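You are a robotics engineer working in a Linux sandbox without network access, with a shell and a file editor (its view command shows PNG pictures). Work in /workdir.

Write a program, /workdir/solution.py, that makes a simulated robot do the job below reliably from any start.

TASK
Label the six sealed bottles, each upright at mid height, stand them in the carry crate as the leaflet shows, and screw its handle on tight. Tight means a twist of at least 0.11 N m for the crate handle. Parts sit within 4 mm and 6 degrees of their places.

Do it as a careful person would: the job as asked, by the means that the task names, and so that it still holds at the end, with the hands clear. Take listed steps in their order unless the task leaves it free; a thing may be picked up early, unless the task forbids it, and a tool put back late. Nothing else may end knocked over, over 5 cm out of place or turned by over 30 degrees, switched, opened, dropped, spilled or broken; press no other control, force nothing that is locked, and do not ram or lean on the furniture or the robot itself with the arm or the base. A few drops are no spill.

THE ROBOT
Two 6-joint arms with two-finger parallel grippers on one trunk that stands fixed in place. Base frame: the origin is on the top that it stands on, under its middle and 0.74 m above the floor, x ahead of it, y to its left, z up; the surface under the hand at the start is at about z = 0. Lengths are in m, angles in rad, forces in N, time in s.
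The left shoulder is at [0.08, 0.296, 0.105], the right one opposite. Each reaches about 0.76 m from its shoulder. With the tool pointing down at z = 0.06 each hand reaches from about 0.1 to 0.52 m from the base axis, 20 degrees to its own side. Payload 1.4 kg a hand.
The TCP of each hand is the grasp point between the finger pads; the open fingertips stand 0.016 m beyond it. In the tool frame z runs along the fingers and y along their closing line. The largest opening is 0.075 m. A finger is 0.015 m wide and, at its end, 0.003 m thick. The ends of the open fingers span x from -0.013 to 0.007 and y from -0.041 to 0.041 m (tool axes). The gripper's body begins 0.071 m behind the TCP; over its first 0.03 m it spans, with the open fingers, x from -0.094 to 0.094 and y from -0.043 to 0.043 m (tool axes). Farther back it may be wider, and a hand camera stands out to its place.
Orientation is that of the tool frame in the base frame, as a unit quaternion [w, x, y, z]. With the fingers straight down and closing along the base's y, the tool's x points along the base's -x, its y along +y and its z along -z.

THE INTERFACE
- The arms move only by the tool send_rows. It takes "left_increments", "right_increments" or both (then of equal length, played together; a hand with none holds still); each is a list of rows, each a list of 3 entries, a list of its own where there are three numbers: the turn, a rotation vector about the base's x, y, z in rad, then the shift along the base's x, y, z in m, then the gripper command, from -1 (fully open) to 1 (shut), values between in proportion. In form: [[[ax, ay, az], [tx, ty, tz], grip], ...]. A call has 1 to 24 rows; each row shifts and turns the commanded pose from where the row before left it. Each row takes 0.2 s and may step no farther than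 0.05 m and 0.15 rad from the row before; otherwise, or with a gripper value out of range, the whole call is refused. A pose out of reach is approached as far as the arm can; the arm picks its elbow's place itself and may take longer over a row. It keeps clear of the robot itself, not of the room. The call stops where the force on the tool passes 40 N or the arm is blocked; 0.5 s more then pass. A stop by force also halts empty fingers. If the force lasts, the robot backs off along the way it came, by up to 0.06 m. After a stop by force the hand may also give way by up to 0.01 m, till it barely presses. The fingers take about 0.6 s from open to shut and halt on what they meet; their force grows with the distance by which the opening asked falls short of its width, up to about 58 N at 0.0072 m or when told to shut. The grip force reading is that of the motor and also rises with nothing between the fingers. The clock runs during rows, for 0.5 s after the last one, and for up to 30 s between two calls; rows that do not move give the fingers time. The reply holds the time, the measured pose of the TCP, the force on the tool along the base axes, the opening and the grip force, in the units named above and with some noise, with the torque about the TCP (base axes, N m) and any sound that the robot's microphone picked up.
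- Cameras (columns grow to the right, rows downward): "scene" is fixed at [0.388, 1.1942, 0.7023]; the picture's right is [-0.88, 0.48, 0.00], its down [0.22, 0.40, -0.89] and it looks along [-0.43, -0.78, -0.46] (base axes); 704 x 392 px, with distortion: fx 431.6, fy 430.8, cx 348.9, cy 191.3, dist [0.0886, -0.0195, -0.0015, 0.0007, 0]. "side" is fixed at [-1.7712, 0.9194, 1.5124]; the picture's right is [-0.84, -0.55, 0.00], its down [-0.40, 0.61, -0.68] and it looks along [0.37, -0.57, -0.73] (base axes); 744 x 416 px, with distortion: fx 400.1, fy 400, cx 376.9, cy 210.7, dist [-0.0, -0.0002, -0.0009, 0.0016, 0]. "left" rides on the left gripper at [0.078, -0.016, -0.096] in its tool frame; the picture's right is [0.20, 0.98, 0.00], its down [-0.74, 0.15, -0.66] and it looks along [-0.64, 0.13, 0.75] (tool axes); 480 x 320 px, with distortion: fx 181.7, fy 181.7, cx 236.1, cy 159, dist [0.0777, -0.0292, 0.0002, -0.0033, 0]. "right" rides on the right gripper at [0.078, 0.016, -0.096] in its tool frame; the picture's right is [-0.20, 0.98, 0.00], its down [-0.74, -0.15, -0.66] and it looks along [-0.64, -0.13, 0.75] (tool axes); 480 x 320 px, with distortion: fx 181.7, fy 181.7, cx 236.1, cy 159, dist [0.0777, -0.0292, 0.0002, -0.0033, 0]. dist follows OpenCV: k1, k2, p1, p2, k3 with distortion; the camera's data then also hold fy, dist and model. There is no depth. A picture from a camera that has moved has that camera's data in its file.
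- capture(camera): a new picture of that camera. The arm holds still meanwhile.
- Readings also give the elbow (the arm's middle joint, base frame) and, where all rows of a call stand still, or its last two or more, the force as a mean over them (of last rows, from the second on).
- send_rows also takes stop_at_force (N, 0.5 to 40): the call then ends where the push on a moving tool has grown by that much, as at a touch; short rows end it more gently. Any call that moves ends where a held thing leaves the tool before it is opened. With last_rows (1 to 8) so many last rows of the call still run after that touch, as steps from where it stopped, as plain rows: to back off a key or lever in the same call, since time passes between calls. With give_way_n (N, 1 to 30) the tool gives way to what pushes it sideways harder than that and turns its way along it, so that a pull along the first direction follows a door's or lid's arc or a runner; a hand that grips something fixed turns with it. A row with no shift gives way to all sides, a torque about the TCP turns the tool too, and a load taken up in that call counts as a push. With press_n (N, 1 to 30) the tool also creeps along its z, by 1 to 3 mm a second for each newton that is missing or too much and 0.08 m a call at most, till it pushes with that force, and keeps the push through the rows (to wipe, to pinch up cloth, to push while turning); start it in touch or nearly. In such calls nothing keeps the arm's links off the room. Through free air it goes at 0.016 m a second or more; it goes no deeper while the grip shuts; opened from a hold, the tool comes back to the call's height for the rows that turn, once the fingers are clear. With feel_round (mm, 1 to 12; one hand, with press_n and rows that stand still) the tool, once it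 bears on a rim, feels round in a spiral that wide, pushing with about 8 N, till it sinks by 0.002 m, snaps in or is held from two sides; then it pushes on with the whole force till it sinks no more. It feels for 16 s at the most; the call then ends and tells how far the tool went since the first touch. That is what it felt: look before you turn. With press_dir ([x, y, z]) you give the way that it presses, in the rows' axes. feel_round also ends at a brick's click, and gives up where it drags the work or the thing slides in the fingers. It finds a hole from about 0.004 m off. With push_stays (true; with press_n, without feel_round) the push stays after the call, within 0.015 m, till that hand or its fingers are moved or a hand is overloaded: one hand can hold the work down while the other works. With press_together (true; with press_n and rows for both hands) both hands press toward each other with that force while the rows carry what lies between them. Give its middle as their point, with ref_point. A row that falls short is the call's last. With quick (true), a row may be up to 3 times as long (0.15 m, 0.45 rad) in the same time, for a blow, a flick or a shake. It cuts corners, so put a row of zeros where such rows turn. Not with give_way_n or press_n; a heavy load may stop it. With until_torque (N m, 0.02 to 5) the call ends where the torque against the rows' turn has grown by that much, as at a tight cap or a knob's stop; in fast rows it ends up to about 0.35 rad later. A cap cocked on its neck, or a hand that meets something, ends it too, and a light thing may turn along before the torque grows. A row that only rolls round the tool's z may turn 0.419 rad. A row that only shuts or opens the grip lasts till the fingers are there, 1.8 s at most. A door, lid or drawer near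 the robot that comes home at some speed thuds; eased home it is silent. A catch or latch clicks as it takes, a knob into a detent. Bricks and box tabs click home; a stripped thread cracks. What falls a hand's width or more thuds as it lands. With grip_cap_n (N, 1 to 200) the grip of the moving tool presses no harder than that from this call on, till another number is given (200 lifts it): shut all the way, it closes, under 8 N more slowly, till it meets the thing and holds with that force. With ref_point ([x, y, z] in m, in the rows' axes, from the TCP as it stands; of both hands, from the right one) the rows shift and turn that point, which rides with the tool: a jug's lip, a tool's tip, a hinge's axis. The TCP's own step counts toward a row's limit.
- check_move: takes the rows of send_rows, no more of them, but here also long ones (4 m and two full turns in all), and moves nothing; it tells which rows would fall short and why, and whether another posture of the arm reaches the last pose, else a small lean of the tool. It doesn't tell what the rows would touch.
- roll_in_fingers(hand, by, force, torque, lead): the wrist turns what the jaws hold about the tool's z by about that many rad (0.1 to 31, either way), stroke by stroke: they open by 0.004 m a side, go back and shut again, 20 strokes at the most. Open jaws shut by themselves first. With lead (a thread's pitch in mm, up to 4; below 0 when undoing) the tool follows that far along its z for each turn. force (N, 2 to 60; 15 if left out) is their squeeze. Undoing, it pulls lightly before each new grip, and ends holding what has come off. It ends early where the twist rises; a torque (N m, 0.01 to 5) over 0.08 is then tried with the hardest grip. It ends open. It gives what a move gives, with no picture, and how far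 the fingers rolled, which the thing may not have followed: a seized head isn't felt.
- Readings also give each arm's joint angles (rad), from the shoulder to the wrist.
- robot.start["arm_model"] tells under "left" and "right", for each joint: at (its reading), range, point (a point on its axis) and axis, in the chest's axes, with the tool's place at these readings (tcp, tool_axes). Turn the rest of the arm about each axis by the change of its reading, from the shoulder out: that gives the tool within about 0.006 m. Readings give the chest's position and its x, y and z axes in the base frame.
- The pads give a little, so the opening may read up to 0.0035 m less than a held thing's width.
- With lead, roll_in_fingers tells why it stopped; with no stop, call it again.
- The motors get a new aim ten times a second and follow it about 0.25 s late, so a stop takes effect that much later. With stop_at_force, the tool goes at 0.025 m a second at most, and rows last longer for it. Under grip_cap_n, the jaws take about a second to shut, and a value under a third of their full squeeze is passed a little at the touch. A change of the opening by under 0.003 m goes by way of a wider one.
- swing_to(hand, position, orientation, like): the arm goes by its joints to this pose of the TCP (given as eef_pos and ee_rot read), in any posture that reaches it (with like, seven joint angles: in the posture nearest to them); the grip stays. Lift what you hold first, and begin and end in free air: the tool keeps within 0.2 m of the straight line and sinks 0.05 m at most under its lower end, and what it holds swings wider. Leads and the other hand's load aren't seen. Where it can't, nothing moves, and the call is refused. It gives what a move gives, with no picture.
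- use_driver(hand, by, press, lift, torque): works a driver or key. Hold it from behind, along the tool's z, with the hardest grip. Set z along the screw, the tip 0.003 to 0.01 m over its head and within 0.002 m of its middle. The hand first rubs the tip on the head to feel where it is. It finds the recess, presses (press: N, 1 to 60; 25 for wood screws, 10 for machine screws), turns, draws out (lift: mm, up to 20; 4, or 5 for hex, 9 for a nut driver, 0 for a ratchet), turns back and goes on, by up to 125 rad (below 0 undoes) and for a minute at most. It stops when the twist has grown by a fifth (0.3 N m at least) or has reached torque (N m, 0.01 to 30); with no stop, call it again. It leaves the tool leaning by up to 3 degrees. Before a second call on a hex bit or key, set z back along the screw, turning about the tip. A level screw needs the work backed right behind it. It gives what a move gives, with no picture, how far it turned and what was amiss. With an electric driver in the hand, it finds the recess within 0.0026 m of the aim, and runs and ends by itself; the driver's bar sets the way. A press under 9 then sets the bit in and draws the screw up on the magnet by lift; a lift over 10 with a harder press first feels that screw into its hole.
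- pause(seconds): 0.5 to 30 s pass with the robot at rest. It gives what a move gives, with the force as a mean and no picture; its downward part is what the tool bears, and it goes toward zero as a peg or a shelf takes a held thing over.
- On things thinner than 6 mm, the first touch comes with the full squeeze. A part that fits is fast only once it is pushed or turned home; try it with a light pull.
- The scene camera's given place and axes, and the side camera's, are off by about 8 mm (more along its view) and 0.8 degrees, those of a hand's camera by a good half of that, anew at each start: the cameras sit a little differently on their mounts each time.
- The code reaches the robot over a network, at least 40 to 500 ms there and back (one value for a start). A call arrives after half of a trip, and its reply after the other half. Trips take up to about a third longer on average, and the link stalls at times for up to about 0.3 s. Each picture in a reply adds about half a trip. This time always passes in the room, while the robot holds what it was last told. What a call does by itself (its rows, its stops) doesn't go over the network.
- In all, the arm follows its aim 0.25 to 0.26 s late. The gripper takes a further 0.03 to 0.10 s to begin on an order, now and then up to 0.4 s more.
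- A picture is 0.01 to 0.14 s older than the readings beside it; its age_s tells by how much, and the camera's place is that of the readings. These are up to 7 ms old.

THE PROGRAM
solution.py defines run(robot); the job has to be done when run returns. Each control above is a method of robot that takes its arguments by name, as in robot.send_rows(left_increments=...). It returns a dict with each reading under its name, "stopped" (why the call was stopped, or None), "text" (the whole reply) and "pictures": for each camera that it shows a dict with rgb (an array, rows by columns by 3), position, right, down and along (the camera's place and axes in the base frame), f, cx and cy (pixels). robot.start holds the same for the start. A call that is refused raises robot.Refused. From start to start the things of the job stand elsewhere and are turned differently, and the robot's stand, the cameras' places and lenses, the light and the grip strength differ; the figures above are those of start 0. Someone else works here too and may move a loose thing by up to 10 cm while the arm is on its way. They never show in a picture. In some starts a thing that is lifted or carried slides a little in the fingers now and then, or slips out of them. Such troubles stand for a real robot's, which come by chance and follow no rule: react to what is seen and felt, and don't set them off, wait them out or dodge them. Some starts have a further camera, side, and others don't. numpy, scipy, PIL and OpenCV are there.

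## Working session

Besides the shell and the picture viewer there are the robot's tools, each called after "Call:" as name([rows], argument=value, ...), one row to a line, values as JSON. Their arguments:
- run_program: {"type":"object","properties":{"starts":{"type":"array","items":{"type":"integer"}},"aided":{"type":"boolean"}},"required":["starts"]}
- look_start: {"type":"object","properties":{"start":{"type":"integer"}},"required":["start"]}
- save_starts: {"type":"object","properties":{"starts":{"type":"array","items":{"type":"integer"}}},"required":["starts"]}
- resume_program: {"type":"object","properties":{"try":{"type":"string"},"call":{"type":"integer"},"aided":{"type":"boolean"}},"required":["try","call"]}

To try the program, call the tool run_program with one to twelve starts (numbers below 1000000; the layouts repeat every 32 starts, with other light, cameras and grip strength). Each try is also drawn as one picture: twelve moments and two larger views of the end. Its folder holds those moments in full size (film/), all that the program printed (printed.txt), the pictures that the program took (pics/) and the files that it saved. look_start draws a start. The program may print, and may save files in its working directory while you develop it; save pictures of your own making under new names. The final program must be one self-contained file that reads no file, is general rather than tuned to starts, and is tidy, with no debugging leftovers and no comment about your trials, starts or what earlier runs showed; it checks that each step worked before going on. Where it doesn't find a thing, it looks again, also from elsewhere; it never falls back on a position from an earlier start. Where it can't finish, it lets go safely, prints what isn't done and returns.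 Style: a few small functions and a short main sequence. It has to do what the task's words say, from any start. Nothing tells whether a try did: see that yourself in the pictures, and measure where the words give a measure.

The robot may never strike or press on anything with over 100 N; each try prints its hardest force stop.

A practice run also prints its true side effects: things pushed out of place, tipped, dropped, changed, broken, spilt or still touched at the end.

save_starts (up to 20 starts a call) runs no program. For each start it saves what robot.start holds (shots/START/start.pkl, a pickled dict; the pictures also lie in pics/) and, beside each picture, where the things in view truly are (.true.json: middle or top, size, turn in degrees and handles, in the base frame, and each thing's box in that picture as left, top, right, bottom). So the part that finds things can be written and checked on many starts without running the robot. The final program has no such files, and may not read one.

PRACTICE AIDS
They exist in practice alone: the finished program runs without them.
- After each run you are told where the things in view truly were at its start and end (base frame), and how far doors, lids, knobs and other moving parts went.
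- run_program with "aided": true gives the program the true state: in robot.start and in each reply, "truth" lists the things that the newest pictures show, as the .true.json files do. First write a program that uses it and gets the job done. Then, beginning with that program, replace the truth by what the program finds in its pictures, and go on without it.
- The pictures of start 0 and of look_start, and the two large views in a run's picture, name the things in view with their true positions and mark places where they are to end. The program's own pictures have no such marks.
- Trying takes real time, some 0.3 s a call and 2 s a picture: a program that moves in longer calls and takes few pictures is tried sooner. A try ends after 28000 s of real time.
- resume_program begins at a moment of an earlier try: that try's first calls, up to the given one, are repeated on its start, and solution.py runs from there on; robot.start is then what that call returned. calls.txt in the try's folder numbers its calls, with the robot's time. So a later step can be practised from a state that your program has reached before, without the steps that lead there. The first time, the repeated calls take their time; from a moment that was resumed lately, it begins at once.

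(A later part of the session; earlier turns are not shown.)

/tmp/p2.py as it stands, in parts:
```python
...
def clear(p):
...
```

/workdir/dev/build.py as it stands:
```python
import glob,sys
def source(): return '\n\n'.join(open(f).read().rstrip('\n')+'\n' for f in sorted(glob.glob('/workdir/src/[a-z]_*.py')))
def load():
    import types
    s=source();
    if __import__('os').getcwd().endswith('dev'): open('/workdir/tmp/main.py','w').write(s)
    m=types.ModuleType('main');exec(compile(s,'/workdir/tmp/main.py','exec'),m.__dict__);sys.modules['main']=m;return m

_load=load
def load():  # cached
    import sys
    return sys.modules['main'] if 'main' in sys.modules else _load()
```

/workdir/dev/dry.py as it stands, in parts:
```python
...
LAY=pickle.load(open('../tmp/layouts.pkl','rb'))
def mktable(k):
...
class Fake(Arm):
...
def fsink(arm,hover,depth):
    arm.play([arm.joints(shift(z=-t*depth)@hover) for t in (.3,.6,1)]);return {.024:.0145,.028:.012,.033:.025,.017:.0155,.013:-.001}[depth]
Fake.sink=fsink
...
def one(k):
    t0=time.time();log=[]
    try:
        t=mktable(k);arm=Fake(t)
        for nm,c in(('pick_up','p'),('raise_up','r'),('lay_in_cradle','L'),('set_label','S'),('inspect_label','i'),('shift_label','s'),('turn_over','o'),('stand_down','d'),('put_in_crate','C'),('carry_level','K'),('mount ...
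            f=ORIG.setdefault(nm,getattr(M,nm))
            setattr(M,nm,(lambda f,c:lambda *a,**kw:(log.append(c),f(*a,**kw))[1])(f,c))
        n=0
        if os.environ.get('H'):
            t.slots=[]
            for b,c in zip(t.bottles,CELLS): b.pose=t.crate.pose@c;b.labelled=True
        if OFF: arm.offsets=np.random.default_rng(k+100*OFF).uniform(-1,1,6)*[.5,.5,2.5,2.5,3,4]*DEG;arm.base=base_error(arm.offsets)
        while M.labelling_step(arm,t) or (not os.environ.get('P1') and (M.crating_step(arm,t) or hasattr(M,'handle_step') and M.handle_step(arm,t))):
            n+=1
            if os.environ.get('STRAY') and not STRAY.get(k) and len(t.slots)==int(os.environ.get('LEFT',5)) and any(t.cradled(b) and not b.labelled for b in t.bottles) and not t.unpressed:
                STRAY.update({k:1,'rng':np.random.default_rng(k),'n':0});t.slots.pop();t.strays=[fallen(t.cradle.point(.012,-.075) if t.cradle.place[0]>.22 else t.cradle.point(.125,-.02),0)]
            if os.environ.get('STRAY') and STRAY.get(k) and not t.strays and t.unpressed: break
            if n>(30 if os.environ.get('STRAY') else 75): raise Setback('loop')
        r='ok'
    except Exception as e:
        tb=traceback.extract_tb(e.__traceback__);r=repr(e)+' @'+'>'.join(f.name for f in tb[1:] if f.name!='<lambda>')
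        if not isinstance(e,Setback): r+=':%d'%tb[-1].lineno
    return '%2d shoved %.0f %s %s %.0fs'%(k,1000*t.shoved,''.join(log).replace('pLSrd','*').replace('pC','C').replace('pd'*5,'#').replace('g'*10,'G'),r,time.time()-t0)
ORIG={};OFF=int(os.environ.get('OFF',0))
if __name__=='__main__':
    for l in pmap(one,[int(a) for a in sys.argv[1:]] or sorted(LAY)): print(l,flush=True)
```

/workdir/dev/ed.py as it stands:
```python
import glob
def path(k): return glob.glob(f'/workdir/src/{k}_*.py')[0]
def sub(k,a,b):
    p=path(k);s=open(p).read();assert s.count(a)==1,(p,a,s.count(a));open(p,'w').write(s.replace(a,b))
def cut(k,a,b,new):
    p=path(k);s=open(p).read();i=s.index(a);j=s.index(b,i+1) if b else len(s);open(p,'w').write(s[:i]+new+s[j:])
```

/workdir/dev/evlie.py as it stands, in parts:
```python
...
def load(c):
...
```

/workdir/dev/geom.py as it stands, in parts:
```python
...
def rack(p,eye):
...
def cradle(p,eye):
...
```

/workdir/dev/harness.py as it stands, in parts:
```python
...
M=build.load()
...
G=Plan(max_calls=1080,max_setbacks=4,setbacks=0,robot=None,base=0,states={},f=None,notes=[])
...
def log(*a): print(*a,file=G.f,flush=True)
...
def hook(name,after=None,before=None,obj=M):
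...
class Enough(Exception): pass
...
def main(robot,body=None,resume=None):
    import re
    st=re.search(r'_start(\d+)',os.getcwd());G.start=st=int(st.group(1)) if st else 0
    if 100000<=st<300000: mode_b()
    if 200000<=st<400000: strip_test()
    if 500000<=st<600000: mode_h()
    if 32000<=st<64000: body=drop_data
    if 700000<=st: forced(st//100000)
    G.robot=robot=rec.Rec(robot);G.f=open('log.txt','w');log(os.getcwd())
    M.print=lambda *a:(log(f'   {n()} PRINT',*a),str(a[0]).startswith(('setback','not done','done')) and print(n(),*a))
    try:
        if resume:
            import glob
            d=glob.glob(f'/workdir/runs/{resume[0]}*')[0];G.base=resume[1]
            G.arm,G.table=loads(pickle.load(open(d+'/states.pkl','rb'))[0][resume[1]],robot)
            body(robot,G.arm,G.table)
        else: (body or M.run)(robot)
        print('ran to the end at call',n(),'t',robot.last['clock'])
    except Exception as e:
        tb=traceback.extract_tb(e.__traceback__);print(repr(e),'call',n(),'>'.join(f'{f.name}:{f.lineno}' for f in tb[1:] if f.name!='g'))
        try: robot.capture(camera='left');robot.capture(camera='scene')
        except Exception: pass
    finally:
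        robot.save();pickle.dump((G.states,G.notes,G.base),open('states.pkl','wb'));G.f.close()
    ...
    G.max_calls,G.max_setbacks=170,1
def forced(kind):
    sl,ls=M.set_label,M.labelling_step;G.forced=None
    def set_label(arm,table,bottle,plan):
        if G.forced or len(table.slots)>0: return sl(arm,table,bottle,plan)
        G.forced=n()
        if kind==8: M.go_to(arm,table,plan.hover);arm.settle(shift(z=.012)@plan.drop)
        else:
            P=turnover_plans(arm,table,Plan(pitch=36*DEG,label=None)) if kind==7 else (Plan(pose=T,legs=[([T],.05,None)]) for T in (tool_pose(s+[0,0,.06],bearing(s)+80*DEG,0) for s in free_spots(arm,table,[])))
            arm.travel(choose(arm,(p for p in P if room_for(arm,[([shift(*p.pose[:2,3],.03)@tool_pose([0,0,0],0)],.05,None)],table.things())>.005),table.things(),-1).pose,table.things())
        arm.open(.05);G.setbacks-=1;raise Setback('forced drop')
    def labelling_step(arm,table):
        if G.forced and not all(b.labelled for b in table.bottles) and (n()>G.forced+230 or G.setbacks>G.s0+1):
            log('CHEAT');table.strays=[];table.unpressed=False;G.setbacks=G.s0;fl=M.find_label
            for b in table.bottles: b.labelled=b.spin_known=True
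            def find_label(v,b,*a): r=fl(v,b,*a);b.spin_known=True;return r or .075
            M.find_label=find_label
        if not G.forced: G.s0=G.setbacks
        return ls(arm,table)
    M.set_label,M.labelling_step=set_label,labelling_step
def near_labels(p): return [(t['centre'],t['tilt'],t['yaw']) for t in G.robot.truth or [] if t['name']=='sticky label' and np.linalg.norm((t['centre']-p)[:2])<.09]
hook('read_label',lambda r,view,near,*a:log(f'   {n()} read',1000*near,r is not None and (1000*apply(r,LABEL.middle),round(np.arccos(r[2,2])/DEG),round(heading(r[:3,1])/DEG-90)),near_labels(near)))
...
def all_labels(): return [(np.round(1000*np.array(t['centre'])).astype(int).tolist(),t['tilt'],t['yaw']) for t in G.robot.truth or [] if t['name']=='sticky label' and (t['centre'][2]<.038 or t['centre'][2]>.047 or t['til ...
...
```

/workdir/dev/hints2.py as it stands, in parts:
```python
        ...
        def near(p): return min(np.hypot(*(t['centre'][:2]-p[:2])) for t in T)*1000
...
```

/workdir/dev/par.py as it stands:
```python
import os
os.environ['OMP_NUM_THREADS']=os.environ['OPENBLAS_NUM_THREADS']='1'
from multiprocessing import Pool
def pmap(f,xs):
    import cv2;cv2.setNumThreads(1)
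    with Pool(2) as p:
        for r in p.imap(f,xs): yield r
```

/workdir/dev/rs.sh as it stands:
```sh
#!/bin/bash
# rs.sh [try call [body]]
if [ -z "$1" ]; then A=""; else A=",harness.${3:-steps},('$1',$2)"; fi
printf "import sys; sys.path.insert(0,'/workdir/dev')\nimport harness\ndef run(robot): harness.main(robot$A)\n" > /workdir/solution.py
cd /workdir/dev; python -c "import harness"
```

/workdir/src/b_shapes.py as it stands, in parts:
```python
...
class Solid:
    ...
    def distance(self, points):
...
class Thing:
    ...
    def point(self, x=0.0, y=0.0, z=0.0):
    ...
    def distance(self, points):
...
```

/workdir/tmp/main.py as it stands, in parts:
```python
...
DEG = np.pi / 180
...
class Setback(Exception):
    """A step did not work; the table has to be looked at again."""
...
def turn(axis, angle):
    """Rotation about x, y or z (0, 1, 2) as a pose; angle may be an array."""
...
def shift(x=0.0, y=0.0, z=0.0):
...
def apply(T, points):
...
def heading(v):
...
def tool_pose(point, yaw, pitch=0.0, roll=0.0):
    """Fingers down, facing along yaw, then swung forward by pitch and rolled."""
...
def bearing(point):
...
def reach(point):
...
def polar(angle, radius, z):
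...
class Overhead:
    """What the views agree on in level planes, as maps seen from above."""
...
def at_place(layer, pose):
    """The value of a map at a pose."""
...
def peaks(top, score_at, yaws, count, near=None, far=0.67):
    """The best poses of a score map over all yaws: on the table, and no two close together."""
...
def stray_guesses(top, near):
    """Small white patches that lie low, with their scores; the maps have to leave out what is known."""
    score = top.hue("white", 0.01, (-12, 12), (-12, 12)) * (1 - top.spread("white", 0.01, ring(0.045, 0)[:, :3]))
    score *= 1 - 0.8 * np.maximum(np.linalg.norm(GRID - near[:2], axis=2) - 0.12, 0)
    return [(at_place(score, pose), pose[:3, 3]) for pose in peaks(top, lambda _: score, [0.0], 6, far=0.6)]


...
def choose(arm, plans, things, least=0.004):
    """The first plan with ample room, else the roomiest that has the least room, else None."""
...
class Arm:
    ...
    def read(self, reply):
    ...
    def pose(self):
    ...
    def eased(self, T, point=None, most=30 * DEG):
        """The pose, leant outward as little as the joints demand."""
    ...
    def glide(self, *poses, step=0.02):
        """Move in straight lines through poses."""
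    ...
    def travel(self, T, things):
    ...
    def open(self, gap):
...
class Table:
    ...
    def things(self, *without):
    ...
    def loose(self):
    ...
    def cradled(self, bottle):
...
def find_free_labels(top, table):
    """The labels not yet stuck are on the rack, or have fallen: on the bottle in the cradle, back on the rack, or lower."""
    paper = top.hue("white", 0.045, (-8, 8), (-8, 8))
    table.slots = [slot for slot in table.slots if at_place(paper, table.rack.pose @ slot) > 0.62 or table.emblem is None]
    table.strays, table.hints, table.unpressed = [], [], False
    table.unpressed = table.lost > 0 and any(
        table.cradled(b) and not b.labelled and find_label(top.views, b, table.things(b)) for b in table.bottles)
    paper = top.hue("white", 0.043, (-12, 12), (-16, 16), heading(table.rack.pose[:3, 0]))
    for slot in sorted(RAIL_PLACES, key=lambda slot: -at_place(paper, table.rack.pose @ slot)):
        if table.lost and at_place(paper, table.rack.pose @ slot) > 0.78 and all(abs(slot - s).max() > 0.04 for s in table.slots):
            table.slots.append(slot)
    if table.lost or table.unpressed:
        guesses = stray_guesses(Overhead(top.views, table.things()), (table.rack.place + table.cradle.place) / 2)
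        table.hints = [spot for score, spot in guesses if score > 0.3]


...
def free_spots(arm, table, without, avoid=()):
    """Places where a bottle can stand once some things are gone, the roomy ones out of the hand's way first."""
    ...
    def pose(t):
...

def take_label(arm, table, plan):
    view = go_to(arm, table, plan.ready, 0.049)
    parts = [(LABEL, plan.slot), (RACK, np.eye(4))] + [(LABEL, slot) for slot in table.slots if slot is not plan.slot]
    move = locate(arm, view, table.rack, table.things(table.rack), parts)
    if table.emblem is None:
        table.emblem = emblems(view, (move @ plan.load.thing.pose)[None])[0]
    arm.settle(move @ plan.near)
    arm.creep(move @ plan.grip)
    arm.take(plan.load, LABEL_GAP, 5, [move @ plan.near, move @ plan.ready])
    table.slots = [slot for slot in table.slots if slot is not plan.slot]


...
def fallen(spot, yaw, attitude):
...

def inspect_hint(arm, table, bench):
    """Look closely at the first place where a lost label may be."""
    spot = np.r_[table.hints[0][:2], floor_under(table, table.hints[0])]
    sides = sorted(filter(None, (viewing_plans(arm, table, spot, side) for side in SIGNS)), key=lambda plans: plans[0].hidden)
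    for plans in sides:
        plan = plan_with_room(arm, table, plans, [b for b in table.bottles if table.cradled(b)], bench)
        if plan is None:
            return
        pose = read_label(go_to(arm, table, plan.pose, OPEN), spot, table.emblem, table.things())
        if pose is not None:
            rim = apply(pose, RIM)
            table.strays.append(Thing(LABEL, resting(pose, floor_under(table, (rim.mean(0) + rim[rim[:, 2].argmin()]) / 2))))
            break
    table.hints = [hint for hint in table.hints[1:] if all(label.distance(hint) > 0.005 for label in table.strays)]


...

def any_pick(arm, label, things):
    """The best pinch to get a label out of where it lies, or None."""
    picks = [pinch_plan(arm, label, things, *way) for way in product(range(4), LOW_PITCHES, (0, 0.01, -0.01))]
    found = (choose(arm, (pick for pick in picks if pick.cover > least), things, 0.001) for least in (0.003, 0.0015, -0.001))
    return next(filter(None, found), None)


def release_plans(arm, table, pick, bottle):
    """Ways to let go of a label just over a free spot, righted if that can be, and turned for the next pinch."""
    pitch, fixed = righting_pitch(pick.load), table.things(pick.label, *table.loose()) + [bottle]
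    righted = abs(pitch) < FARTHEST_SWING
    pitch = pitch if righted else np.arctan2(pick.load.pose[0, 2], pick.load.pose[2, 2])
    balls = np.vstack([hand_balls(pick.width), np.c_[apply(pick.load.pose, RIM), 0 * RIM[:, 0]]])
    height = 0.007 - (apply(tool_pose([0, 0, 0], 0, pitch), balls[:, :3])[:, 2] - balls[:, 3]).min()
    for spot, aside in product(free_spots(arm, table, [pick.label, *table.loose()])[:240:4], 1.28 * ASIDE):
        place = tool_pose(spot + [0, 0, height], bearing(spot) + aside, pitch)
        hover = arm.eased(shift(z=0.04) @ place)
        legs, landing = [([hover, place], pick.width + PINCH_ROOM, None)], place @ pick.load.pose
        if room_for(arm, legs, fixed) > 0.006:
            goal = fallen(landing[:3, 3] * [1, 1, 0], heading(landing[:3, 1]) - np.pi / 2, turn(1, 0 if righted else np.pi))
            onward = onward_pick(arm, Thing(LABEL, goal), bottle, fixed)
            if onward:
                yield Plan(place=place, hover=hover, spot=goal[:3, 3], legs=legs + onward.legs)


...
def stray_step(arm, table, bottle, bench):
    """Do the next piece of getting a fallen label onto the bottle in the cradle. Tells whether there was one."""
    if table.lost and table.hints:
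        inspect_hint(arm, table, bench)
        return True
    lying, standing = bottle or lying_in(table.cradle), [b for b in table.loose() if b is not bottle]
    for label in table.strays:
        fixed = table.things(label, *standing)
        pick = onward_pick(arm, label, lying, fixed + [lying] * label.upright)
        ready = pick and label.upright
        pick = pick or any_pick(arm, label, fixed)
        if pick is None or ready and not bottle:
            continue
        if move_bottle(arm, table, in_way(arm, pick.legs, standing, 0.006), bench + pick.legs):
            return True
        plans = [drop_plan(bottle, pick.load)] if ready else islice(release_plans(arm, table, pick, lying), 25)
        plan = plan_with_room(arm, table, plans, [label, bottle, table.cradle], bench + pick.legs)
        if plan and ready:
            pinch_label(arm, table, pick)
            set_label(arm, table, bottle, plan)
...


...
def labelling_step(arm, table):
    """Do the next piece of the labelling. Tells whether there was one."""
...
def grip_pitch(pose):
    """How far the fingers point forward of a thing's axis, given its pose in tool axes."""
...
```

```bash
cd /workdir/dev; cat > /tmp/e1.py <<'EOF'
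from ed import *
sub('d','''    score *= 1 - 0.8 * np.maximum(np.linalg.norm(GRID - near[:2], axis=2) - 0.12, 0)
    return [(at_place(score, pose), pose[:3, 3]) for pose in peaks(top, lambda _: score, [0.0], 6, far=0.6)]
''','''    score *= np.interp(np.linalg.norm(GRID - near[:2], axis=2), [0.13, 0.25], [1, 0.55])
    return [pose[:3, 3] for pose in peaks(top, lambda _: score, [0.0], 4, far=0.6) if at_place(score, pose) > 0.42]
''')
sub('d','"""Small white patches that lie low, with their scores; the maps have to leave out what is known."""','"""Small white patches that lie low, the likelier the nearer to a place; the maps have to leave out what is known."""')
sub('f','''        guesses = stray_guesses(Overhead(top.views, table.things()), (table.rack.place + table.cradle.place) / 2)
        table.hints = [spot for score, spot in guesses if score > 0.3]
''','''        table.hints = stray_guesses(Overhead(top.views, table.things()), (table.rack.place + table.cradle.place) / 2)
''')
s=open('dry.py').read()
s=s.replace("return {.024:.0145,.028:.012,","return .016 if sys._getframe(1).f_code.co_name=='pinch_label' else {.024:.0145,.028:.012,")
open('dry.py','w').write(s)
EOF
PYTHONPATH=. python /tmp/e1.py
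cat > dry2.py <<'EOF'
"""dry runs of the recovery of a fallen label"""
import dry
from dry import *
W={}
M.unhidden=lambda *a:None;M.best_shifted=lambda v,m,p:(1,p);M.fit_fallen=lambda v,p,o:(p,1)
def rl(view,near,emblem,others):
    P=W['pose']
    if P is None or np.linalg.norm((P[:3,3]-near)[:2])>.04: return None
    return P@turn(2,np.pi*W['rng'].integers(2)) if P[2,2]<.7 else P
M.read_label=rl
pl=M.pinch_label
def pinch(arm,table,plan): pl(arm,table,plan);W['pose']=None;W['held']=plan;W['log'].append('P(%.0f %.1f r%.0f)'%(grip_pitch(inv(plan.hover))/DEG if 0 else np.arccos(-plan.hover[2,2])/DEG,1000*plan.cover,1000*plan.room))
M.pinch_label=pinch
op=Fake.open
def fopen(arm,gap):
    if W.get('held') and arm.load is W['held'].load:
        P=arm.pose@arm.load.pose;W['held']=None
        if P[2,3]>.06 and P[2,2]>.9: W['done']=True
        else:
            W['pose']=M.fallen(P[:3,3]*[1,1,0],heading(P[:3,1])-np.pi/2+(np.pi*W['rng'].integers(2) if abs(P[2,2])<.95 else 0),turn(1,0 if P[2,2]>.3 else np.pi));W['log'].append('o(%.0f z%.0f)'%(np.arccos(P[2,2])/DEG,1000*P[2,3]))
    op(arm,gap)
Fake.open=fopen
for nm,c in(('raise_up','r'),('lay_in_cradle','L'),('take_label','T'),('inspect_hint','i'),('stand_down','d'),('carry_level','K')):
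    setattr(M,nm,(lambda f,c:lambda *a,**kw:(W['log'].append(c),f(*a,**kw))[1])(getattr(M,nm),c))
def make(t,kind,rng):
    A=M.ATTITUDES;c,r=t.cradle,t.rack;s=np.sign((c.place-r.place)@r.pose[:3,1]);ry=heading(r.pose[:3,0])
    if kind=='chan': return M.fallen(r.point(0,s*rng.uniform(0,.06),.012),ry+rng.uniform(-.15,.15),A[5])
    if kind=='prop':
        up=rng.integers(2);R=turn(2,ry)@turn(0,-s*20*DEG)@turn(2,rng.uniform(-.4,.4)+np.pi/2*rng.integers(4))@turn(1,np.pi*up)
        return M.fallen(r.point(rng.uniform(-.04,.04),s*.099,0),0,R)
    for k in range(300):
        P=M.fallen(c.point(rng.uniform(.09,.13+k*1e-4),rng.uniform(-.05,.05)*(1+k/100),0),rng.uniform(-3,3),{'up':A[5],'down':A[0],'stand':A[10]}[kind])
        if min(x.distance(apply(P,M.RIM)).min() for x in t.things())>.001: return P
def one(job):
    k,kind,left=job;t0=time.time();W.clear();W.update(log=[],rng=np.random.default_rng(k+SEED),pose=None,done=False)
    try:
        t=mktable(k);arm=Fake(t)
        while not(len(t.slots)==left+1 and any(t.cradled(b) and not b.labelled for b in t.bottles) and not t.unpressed): M.labelling_step(arm,t)
        t.slots.sort(key=lambda s:reach((t.rack.pose@s)[:3,3]));t.slots.pop(0);W['pose']=make(t,kind,W['rng']);t.hints=[W['pose'][:3,3]*[1,1,0]+.004];W['log'].clear();t0=time.time()
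        arm.q=arm.aim=ik(tool_pose(polar(-60*DEG,.27,.3),-60*DEG,40*DEG))
        for n in range(60):
            M.labelling_step(arm,t)
            if W['done']: break
        r='ok' if W['done'] else 'LOOP'
    except Exception as e:
        tb=traceback.extract_tb(e.__traceback__);r=repr(e)+' @'+'>'.join(f.name for f in tb[1:] if f.name!='<lambda>')
        if not isinstance(e,Setback): r+=':%d'%tb[-1].lineno
    return '%2d %-5s %d %s %s %.0fs'%(k,kind,left,''.join(W['log'])[:150],r,time.time()-t0)
SEED=int(os.environ.get('SEED',0))
if __name__=='__main__':
    K=['chan','prop','up','down','stand']
    jobs=[(int(a.split(',')[0]),a.split(',')[1],int(a.split(',')[2])) for a in sys.argv[1:]] or [(k,K[(i+SEED)%5],[5,3,0][(i+SEED//5)%3]) for i,k in enumerate(sorted(LAY))]
    for l in pmap(one,jobs): print(l,flush=True)
EOF
time python dry2.py
```

```text
 0 chan  5 i TypeError("can't multiply sequence by non-int of type 'numpy.bool'") @labelling_step>label_cradled>stray_step:1972 0s
 2 prop  3 i TypeError("can't multiply sequence by non-int of type 'numpy.bool'") @labelling_step>label_cradled>stray_step:1972 0s
 3 up    0 i TypeError("can't multiply sequence by non-int of type 'numpy.bool'") @labelling_step>label_cradled>stray_step:1972 0s
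 4 down  5 i TypeError("can't multiply sequence by non-int of type 'numpy.bool'") @labelling_step>label_cradled>stray_step:1972 0s
 5 stand 3 i TypeError("can't multiply sequence by non-int of type 'numpy.bool'") @labelling_step>label_cradled>stray_step:1972 0s
 6 chan  0 i TypeError("can't multiply sequence by non-int of type 'numpy.bool'") @labelling_step>label_cradled>stray_step:1972 0s
 7 prop  5 i TypeError("can't multiply sequence by non-int of type 'numpy.bool'") @labelling_step>label_cradled>stray_step:1972 0s
 8 up    3 i TypeError("can't multiply sequence by non-int of type 'numpy.bool'") @labelling_step>label_cradled>stray_step:1972 0s
 9 down  0 i TypeError("can't multiply sequence by non-int of type 'numpy.bool'") @labelling_step>label_cradled>stray_step:1972 0s
10 stand 5 i TypeError("can't multiply sequence by non-int of type 'numpy.bool'") @labelling_step>label_cradled>stray_step:1972 0s
11 chan  3 i TypeError("can't multiply sequence by non-int of type 'numpy.bool'") @labelling_step>label_cradled>stray_step:1972 0s
12 prop  0 i TypeError("can't multiply sequence by non-int of type 'numpy.bool'") @labelling_step>label_cradled>stray_step:1972 0s
13 up    5 i TypeError("can't multiply sequence by non-int of type 'numpy.bool'") @labelling_step>label_cradled>stray_step:1972 0s
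14 down  3 i TypeError("can't multiply sequence by non-int of type 'numpy.bool'") @labelling_step>label_cradled>stray_step:1972 0s
15 stand 0 i TypeError("can't multiply sequence by non-int of type 'numpy.bool'") @labelling_step>label_cradled>stray_step:1972 0s
16 chan  5 i TypeError("can't multiply sequence by non-int of type 'numpy.bool'") @labelling_step>label_cradled>stray_step:1972 0s
17 prop  3 i TypeError("can't multiply sequence by non-int of type 'numpy.bool'") @labelling_step>label_cradled>stray_step:1972 0s
18 up    0 i TypeError("can't multiply sequence by non-int of type 'numpy.bool'") @labelling_step>label_cradled>stray_step:1972 0s
19 down  5 i TypeError("can't multiply sequence by non-int of type 'numpy.bool'") @labelling_step>label_cradled>stray_step:1972 0s
20 stand 3 i TypeError("can't multiply sequence by non-int of type 'numpy.bool'") @labelling_step>label_cradled>stray_step:1972 0s
21 chan  0 i TypeError("can't multiply sequence by non-int of type 'numpy.bool'") @labelling_step>label_cradled>stray_step:1972 0s
22 prop  5 i TypeError("can't multiply sequence by non-int of type 'numpy.bool'") @labelling_step>label_cradled>stray_step:1972 0s
23 up    3 i TypeError("can't multiply sequence by non-int of type 'numpy.bool'") @labelling_step>label_cradled>stray_step:1972 0s
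24 down  0 i TypeError("can't multiply sequence by non-int of type 'numpy.bool'") @labelling_step>label_cradled>stray_step:1972 0s
25 stand 5 i TypeError("can't multiply sequence by non-int of type 'numpy.bool'") @labelling_step>label_cradled>stray_step:1972 0s
26 chan  3 i TypeError("can't multiply sequence by non-int of type 'numpy.bool'") @labelling_step>label_cradled>stray_step:1972 0s
27 prop  0 i TypeError("can't multiply sequence by non-int of type 'numpy.bool'") @labelling_step>label_cradled>stray_step:1972 0s
28 up    5 i TypeError("can't multiply sequence by non-int of type 'numpy.bool'") @labelling_step>label_cradled>stray_step:1972 0s
29 down  3 i TypeError("can't multiply sequence by non-int of type 'numpy.bool'") @labelling_step>label_cradled>stray_step:1972 0s
30 stand 0 i TypeError("can't multiply sequence by non-int of type 'numpy.bool'") @labelling_step>label_cradled>stray_step:1972 0s
31 chan  5 i TypeError("can't multiply sequence by non-int of type 'numpy.bool'") @labelling_step>label_cradled>stray_step:1972 0s
real	0m41.726s
user	1m17.874s
sys	0m0.076s
```

```bash
cd /workdir/dev; cat > /tmp/e1.py <<'EOF'
from ed import *
sub('i','fixed + [lying] * label.upright)','fixed + [lying] if label.upright else fixed)')
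EOF
PYTHONPATH=. python /tmp/e1.py; time python dry2.py
```

```text
 0 chan  5 iTrddP(15 2.0 r9)o(180 z7)iddP(43 6.1 r14)o(60 z86)iLP(5 7.3 r14) ok 16s
 2 prop  3 idP(6 1.7 r14)o(180 z7)idP(43 6.1 r6)o(60 z86)iP(5 7.3 r14) ok 7s
 3 up    0 idddP(5 7.3 r14)o(180 z7)idddP(43 6.1 r14)o(60 z86)iP(5 7.3 r14)o(0 z15)iP(5 7.3 r14) ok 12s
 4 down  5 iP(25 -0.2 r14)o(0 z15)iP(5 7.3 r14) ok 1s
 5 stand 3 iP(25 11.8 r10)o(60 z30)iP(5 7.3 r14) ok 1s
 6 chan  0 idP(5 2.4 r12)o(180 z7)iP(43 6.1 r14)o(60 z86)iP(5 7.3 r14)o(0 z15)iP(5 7.3 r14) ok 9s
 7 prop  5 idP(26 6.5 r14)o(180 z7)idP(43 6.1 r14)o(60 z86)iP(5 7.3 r14) ok 7s
 8 up    3 idP(15 6.6 r9)o(nan z7)iddddP(43 6.1 r14)o(60 z86)iP(5 7.3 r14)o(nan z15)iP(5 7.3 r14) ok 13s
 9 down  0 iP(5 7.3 r14) ok 0s
10 stand 5 iP(15 16.0 r14)o(60 z32)iP(5 7.3 r14) ok 1s
11 chan  3 idP(15 2.0 r11)o(nan z7)idP(43 6.1 r14)o(60 z86)iP(5 7.3 r14)o(0 z15)iP(5 7.3 r14) ok 9s
12 prop  0 idP(8 3.9 r14)o(180 z7)iP(43 6.1 r10)o(60 z86)iP(15 6.4 r14)o(0 z15)iP(15 6.4 r14) ok 10s
13 up    5 iddP(5 7.3 r11)o(180 z7)idP(43 6.1 r14)o(60 z86)iP(5 7.3 r14)o(0 z15)iP(5 7.3 r14) ok 10s
14 down  3 iTrdddP(5 7.3 r14)o(0 z15)iLP(5 7.3 r14) ok 6s
15 stand 0 idddP(25 3.6 r3)o(30 z23)iP(5 7.3 r14) ok 4s
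16 chan  5 iTrdP(15 2.0 r10)o(180 z7)idddP(43 6.1 r14)o(60 z86)iP(5 7.3 r14)o(0 z15)iLP(5 7.3 r14) ok 11s
17 prop  3 iP(20 3.4 r14)o(180 z7)iP(43 6.1 r14)o(60 z86)iP(5 7.3 r14) ok 4s
18 up    0 idP(5 2.7 r3)o(180 z7)idddP(43 6.1 r11)o(60 z86)iP(5 7.3 r14)o(0 z15)iP(5 7.3 r14) ok 17s
19 down  5 idddP(5 -0.1 r13)o(0 z15)iP(5 7.3 r14) ok 4s
20 stand 3 idddP(15 1.7 r6)o(40 z25)iP(5 7.3 r14) ok 4s
21 chan  0 idP(5 2.4 r12)o(180 z7)idddP(43 6.1 r6)o(60 z86)iP(5 7.3 r14) ok 10s
22 prop  5 iP(16 0.5 r8)o(nan z7)iP(43 6.1 r14)o(60 z86)iP(5 7.3 r14) ok 3s
23 up    3 iP(25 6.1 r6)o(180 z7)iddP(43 6.1 r14)o(60 z86)iP(5 7.3 r14) ok 6s
24 down  0 idddP(25 0.2 r5)o(nan z15)iP(5 7.3 r14) ok 4s
25 stand 5 iP(5 6.8 r6)o(60 z28)iP(5 7.3 r14) ok 1s
26 chan  3 iddP(5 2.3 r10)o(180 z7)iP(43 6.1 r14)o(60 z86)iP(5 7.3 r14) ok 7s
27 prop  0 idP(6 3.8 r13)o(0 z17)iP(15 6.4 r14) ok 2s
28 up    5 iP(15 6.6 r14)o(180 z7)iddP(43 6.1 r14)o(60 z86)iP(5 7.3 r14) ok 6s
29 down  3 iP(5 7.6 r8) ok 0s
30 stand 0 irddP(35 14.0 r14)o(60 z66)iLP(15 6.4 r14) ok 4s
31 chan  5 idP(5 2.3 r4)o(180 z7)idP(43 6.1 r14)o(60 z86)iP(5 7.3 r14) ok 6s/workdir/dev/dry2.py:20: RuntimeWarning: invalid value encountered in arccos
  W['pose']=M.fallen(P[:3,3]*[1,1,0],heading(P[:3,1])-np.pi/2+(np.pi*W['rng'].integers(2) if abs(P[2,2])<.95 else 0),turn(1,0 if P[2,2]>.3 else np.pi));W['log'].append('o(%.0f z%.0f)'%(np.arccos(P[2,2])/DEG,1000*P[2,3]))
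/workdir/dev/dry2.py:20: RuntimeWarning: invalid value encountered in arccos
  W['pose']=M.fallen(P[:3,3]*[1,1,0],heading(P[:3,1])-np.pi/2+(np.pi*W['rng'].integers(2) if abs(P[2,2])<.95 else 0),turn(1,0 if P[2,2]>.3 else np.pi));W['log'].append('o(%.0f z%.0f)'%(np.arccos(P[2,2])/DEG,1000*P[2,3]))

real	2m15.181s
user	4m26.022s
sys	0m0.145s
```

```bash
cd /workdir/dev; cat > /tmp/e1.py <<'EOF'
from ed import *
sub('i','''def any_pick(arm, label, things):
    """The best pinch to get a label out of where it lies, or None."""''','''def any_pick(arm, label, things, covers):
    """A pinch to get a label out of where it lies, with the first of some covers that can be had; or None."""''')
sub('i','''if pick.cover > least), things, 0.001) for least in (0.003, 0.0015, -0.001))''','''if pick.cover > cover), things, 0.001) for cover in covers)''')
sub('i','any_pick(arm, label, fixed)','any_pick(arm, label, fixed, (0.003, 0.0015) if bottle else (0.003, 0.0015, -0.001))')
sub('i','''    for spot, aside in product(free_spots(arm, table, [pick.label, *table.loose()])[:240:4], 1.28 * ASIDE):
''','''    spots = sorted(free_spots(arm, table, [pick.label, *table.loose()])[::3],
                   key=lambda spot: -min(0.17, *(b.distance(spot + [0, 0, 0.03]) for b in table.bottles)))
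    for spot, aside in product(spots, 1.28 * ASIDE):
''')
sub('i','lying), 25)','lying), 40)')
s=open('dry2.py').read().replace('np.arccos(P[2,2])','np.arccos(np.clip(P[2,2],-1,1))');open('dry2.py','w').write(s)
EOF
PYTHONPATH=. python /tmp/e1.py; time SEED=1 python dry2.py
```

```text
 0 prop  5 iTrdddP(9 3.5 r12)o(0 z17)iLP(5 7.3 r14) ok 7s
 2 up    3 iP(15 6.2 r14)o(180 z7)iddP(43 6.1 r14)o(60 z86)iP(5 7.3 r14) ok 9s
 3 down  0 iP(25 6.4 r11) ok 0s
 4 stand 5 iP(5 6.0 r14)o(60 z28)iP(5 7.3 r14) ok 1s
 5 chan  3 iP(15 2.0 r10)o(180 z7)iP(43 6.1 r14)o(60 z86)iP(5 7.3 r14)o(0 z15)iP(5 7.3 r14) ok 5s
 6 prop  0 iP(26 4.7 r14)o(180 z7)idddP(43 6.1 r14)o(60 z86)iP(5 7.3 r14) ok 8s
 7 up    5 iP(5 3.8 r14)o(180 z7)iP(43 6.1 r14)o(60 z86)iP(5 7.3 r14)o(0 z15)iP(15 6.4 r14) ok 7s
 8 down  3 iP(5 7.3 r14) ok 0s
 9 stand 0 idP(43 10.9 r14)o(60 z85)iP(5 7.3 r14) ok 1s
10 chan  5 iTrdLTrdLTrdLTrddP(15 2.0 r11)o(180 z7)iddP(43 6.1 r14)o(60 z86)iP(5 7.3 r14)o(0 z15)iLP(5 8.1 r14) ok 15s
11 prop  3 iP(8 3.9 r14)o(180 z7)idP(43 6.1 r14)o(60 z86)iP(5 7.3 r14)o(0 z15)iP(5 8.1 r14) ok 8s
12 up    0 iP(15 6.6 r7)o(180 z7)idddP(43 6.1 r14)o(60 z86)iP(5 7.3 r14)o(0 z15)iP(5 8.1 r14) ok 7s
13 down  5 iTrdP(5 7.0 r14)o(0 z15)iLP(5 7.3 r14) ok 3s
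14 stand 3 iTrdP(32 6.9 r8)o(60 z37)iLP(5 7.3 r14) ok 5s
15 chan  0 iP(5 2.4 r12)o(180 z7)iddddP(43 6.1 r14)o(60 z86)iP(5 7.3 r14)o(0 z15)iP(5 7.3 r14) ok 11s
16 prop  5 iP(20 3.8 r10)o(180 z7)iP(43 6.1 r14)o(60 z86)iP(5 7.3 r14) ok 7s
17 up    3 iP(5 3.8 r14)o(180 z7)idP(43 6.1 r14)o(60 z86)iP(5 7.3 r14)o(0 z15)iP(5 8.1 r14) ok 7s
18 down  0 iP(15 5.8 r12)o(0 z15)iP(5 7.3 r14) ok 2s
19 stand 5 iTrdP(35 5.5 r12)o(20 z21)iLP(5 7.3 r14) ok 4s
20 chan  3 iP(15 2.0 r10)o(180 z7)iddP(43 6.1 r14)o(60 z86)iP(5 7.3 r14) ok 6s
21 prop  0 iP(7 1.6 r14)o(180 z7)idddP(43 6.1 r14)o(60 z86)iP(5 7.3 r14) ok 6s
22 up    5 iP(5 3.4 r7)o(180 z7)iP(43 6.1 r14)o(60 z86)iP(5 7.3 r14) ok 4s
23 down  3 iP(5 5.3 r10)o(0 z15)iP(5 8.1 r14) ok 1s
24 stand 0 iP(5 6.8 r6)o(60 z28)iP(5 7.3 r14) ok 1s
25 chan  5 iTrdLTrdLTrdLTrdP(5 2.3 r10)o(180 z7)iddP(43 6.1 r14)o(60 z86)iLP(5 7.3 r14) ok 14s
26 prop  3 iP(6 3.8 r13)o(0 z17)iP(5 7.3 r14) ok 1s
27 up    0 iP(5 3.8 r14)o(180 z7)iddP(43 6.1 r14)o(60 z86)iP(5 7.3 r14) ok 7s
28 down  5 iP(25 6.4 r10) ok 0s
29 stand 3 iTrdP(43 7.1 r14)o(60 z61)iLP(5 8.1 r11) ok 4s
30 chan  0 iP(5 1.8 r9)o(180 z7)idddP(43 6.1 r14)o(60 z86)iP(5 7.3 r14) ok 8s
31 prop  5 iP(15 4.9 r7)o(180 z7)idddP(43 6.1 r14)o(60 z86)iP(5 7.3 r14)o(0 z15)iP(5 8.1 r14) ok 8s
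real	2m2.372s
user	4m0.460s
sys	0m0.124s
```

```bash
cd /workdir/dev; python - <<'EOF'
s=open('harness.py').read()
i=s.index('def forced(kind)');j=s.index('def near_labels')
s=s[:i]+'''DROPS={12:['chan','wall','cap'],18:['cap','wall','prop'],21:['stand','chan','gap'],3:['prop','wall','cap'],10:['wall','chan','stand'],11:['gap','prop','cap']}
def forced(kinds,stop=False):
    sl,tl=M.set_label,M.take_label;kinds=list(kinds);fresh=[]
    def take_label(arm,table,plan):
        if not kinds and stop and not table.strays: raise Enough('all drops done')
        tl(arm,table,plan);fresh.append(plan)
    def set_label(arm,table,bottle,plan):
        if not(fresh and kinds) or table.strays: fresh.clear();return sl(arm,table,bottle,plan)
        slot=fresh.pop().slot;kind=kinds.pop(0);r,c=table.rack,table.cradle;s=np.sign((c.place-r.place)@r.pose[:3,1]);log('FORCED',kind)
        if kind=='stand':
            P=(Plan(pose=T,legs=[([T],.05,None)]) for sp in free_spots(arm,table,[]) for a in (112,-112,128,-128) for T in [tool_pose(sp+[0,0,.088],bearing(sp)+a*DEG,-84*DEG)])
            arm.travel(choose(arm,P,table.things(),-1).pose,table.things())
        else:
            x,y=slot[:2,3];p={'chan':r.point(.5*x,y),'wall':r.point(x,y+.008*s),'prop':r.point(-.2*x,s*.096),'cap':c.point(.088,.01),'gap':c.point(.125,.03)}[kind]
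            T=arm.target;arm.glide(shift(z=.015*(kind=='cap'))@T);T=arm.target;arm.glide(arm.eased(shift(*(p-(T@arm.load.pose)[:3,3])[:2])@T))
        arm.open(.05);G.setbacks-=1;raise Setback('forced drop '+kind)
    M.set_label,M.take_label=set_label,take_label
'''+s[j:]
s=s.replace("    if 700000<=st: forced(st//100000)","    if 64000<=st<96000: forced(DROPS[st%32],True);G.max_calls=660;G.max_setbacks=3")
s+='''hook('find_free_labels',lambda r,top,t:log('   LABELS',all_labels()))
hook('pinch_label',lambda r,arm,table,p:log('   pinched cover %.1f over %.1f room %.1f'%(1000*p.cover,1000*p.over,1000*p.room)))
'''
open('harness.py','w').write(s)
EOF
bash rs.sh; python dry.py 3 12 31
```

```text
 3 shoved 0  AttributeError("module 'main' has no attribute 'inspect_label'") @:56 0s
12 shoved 0  AttributeError("module 'main' has no attribute 'inspect_label'") @:56 0s
31 shoved 0  AttributeError("module 'main' has no attribute 'inspect_label'") @:56 0s
```

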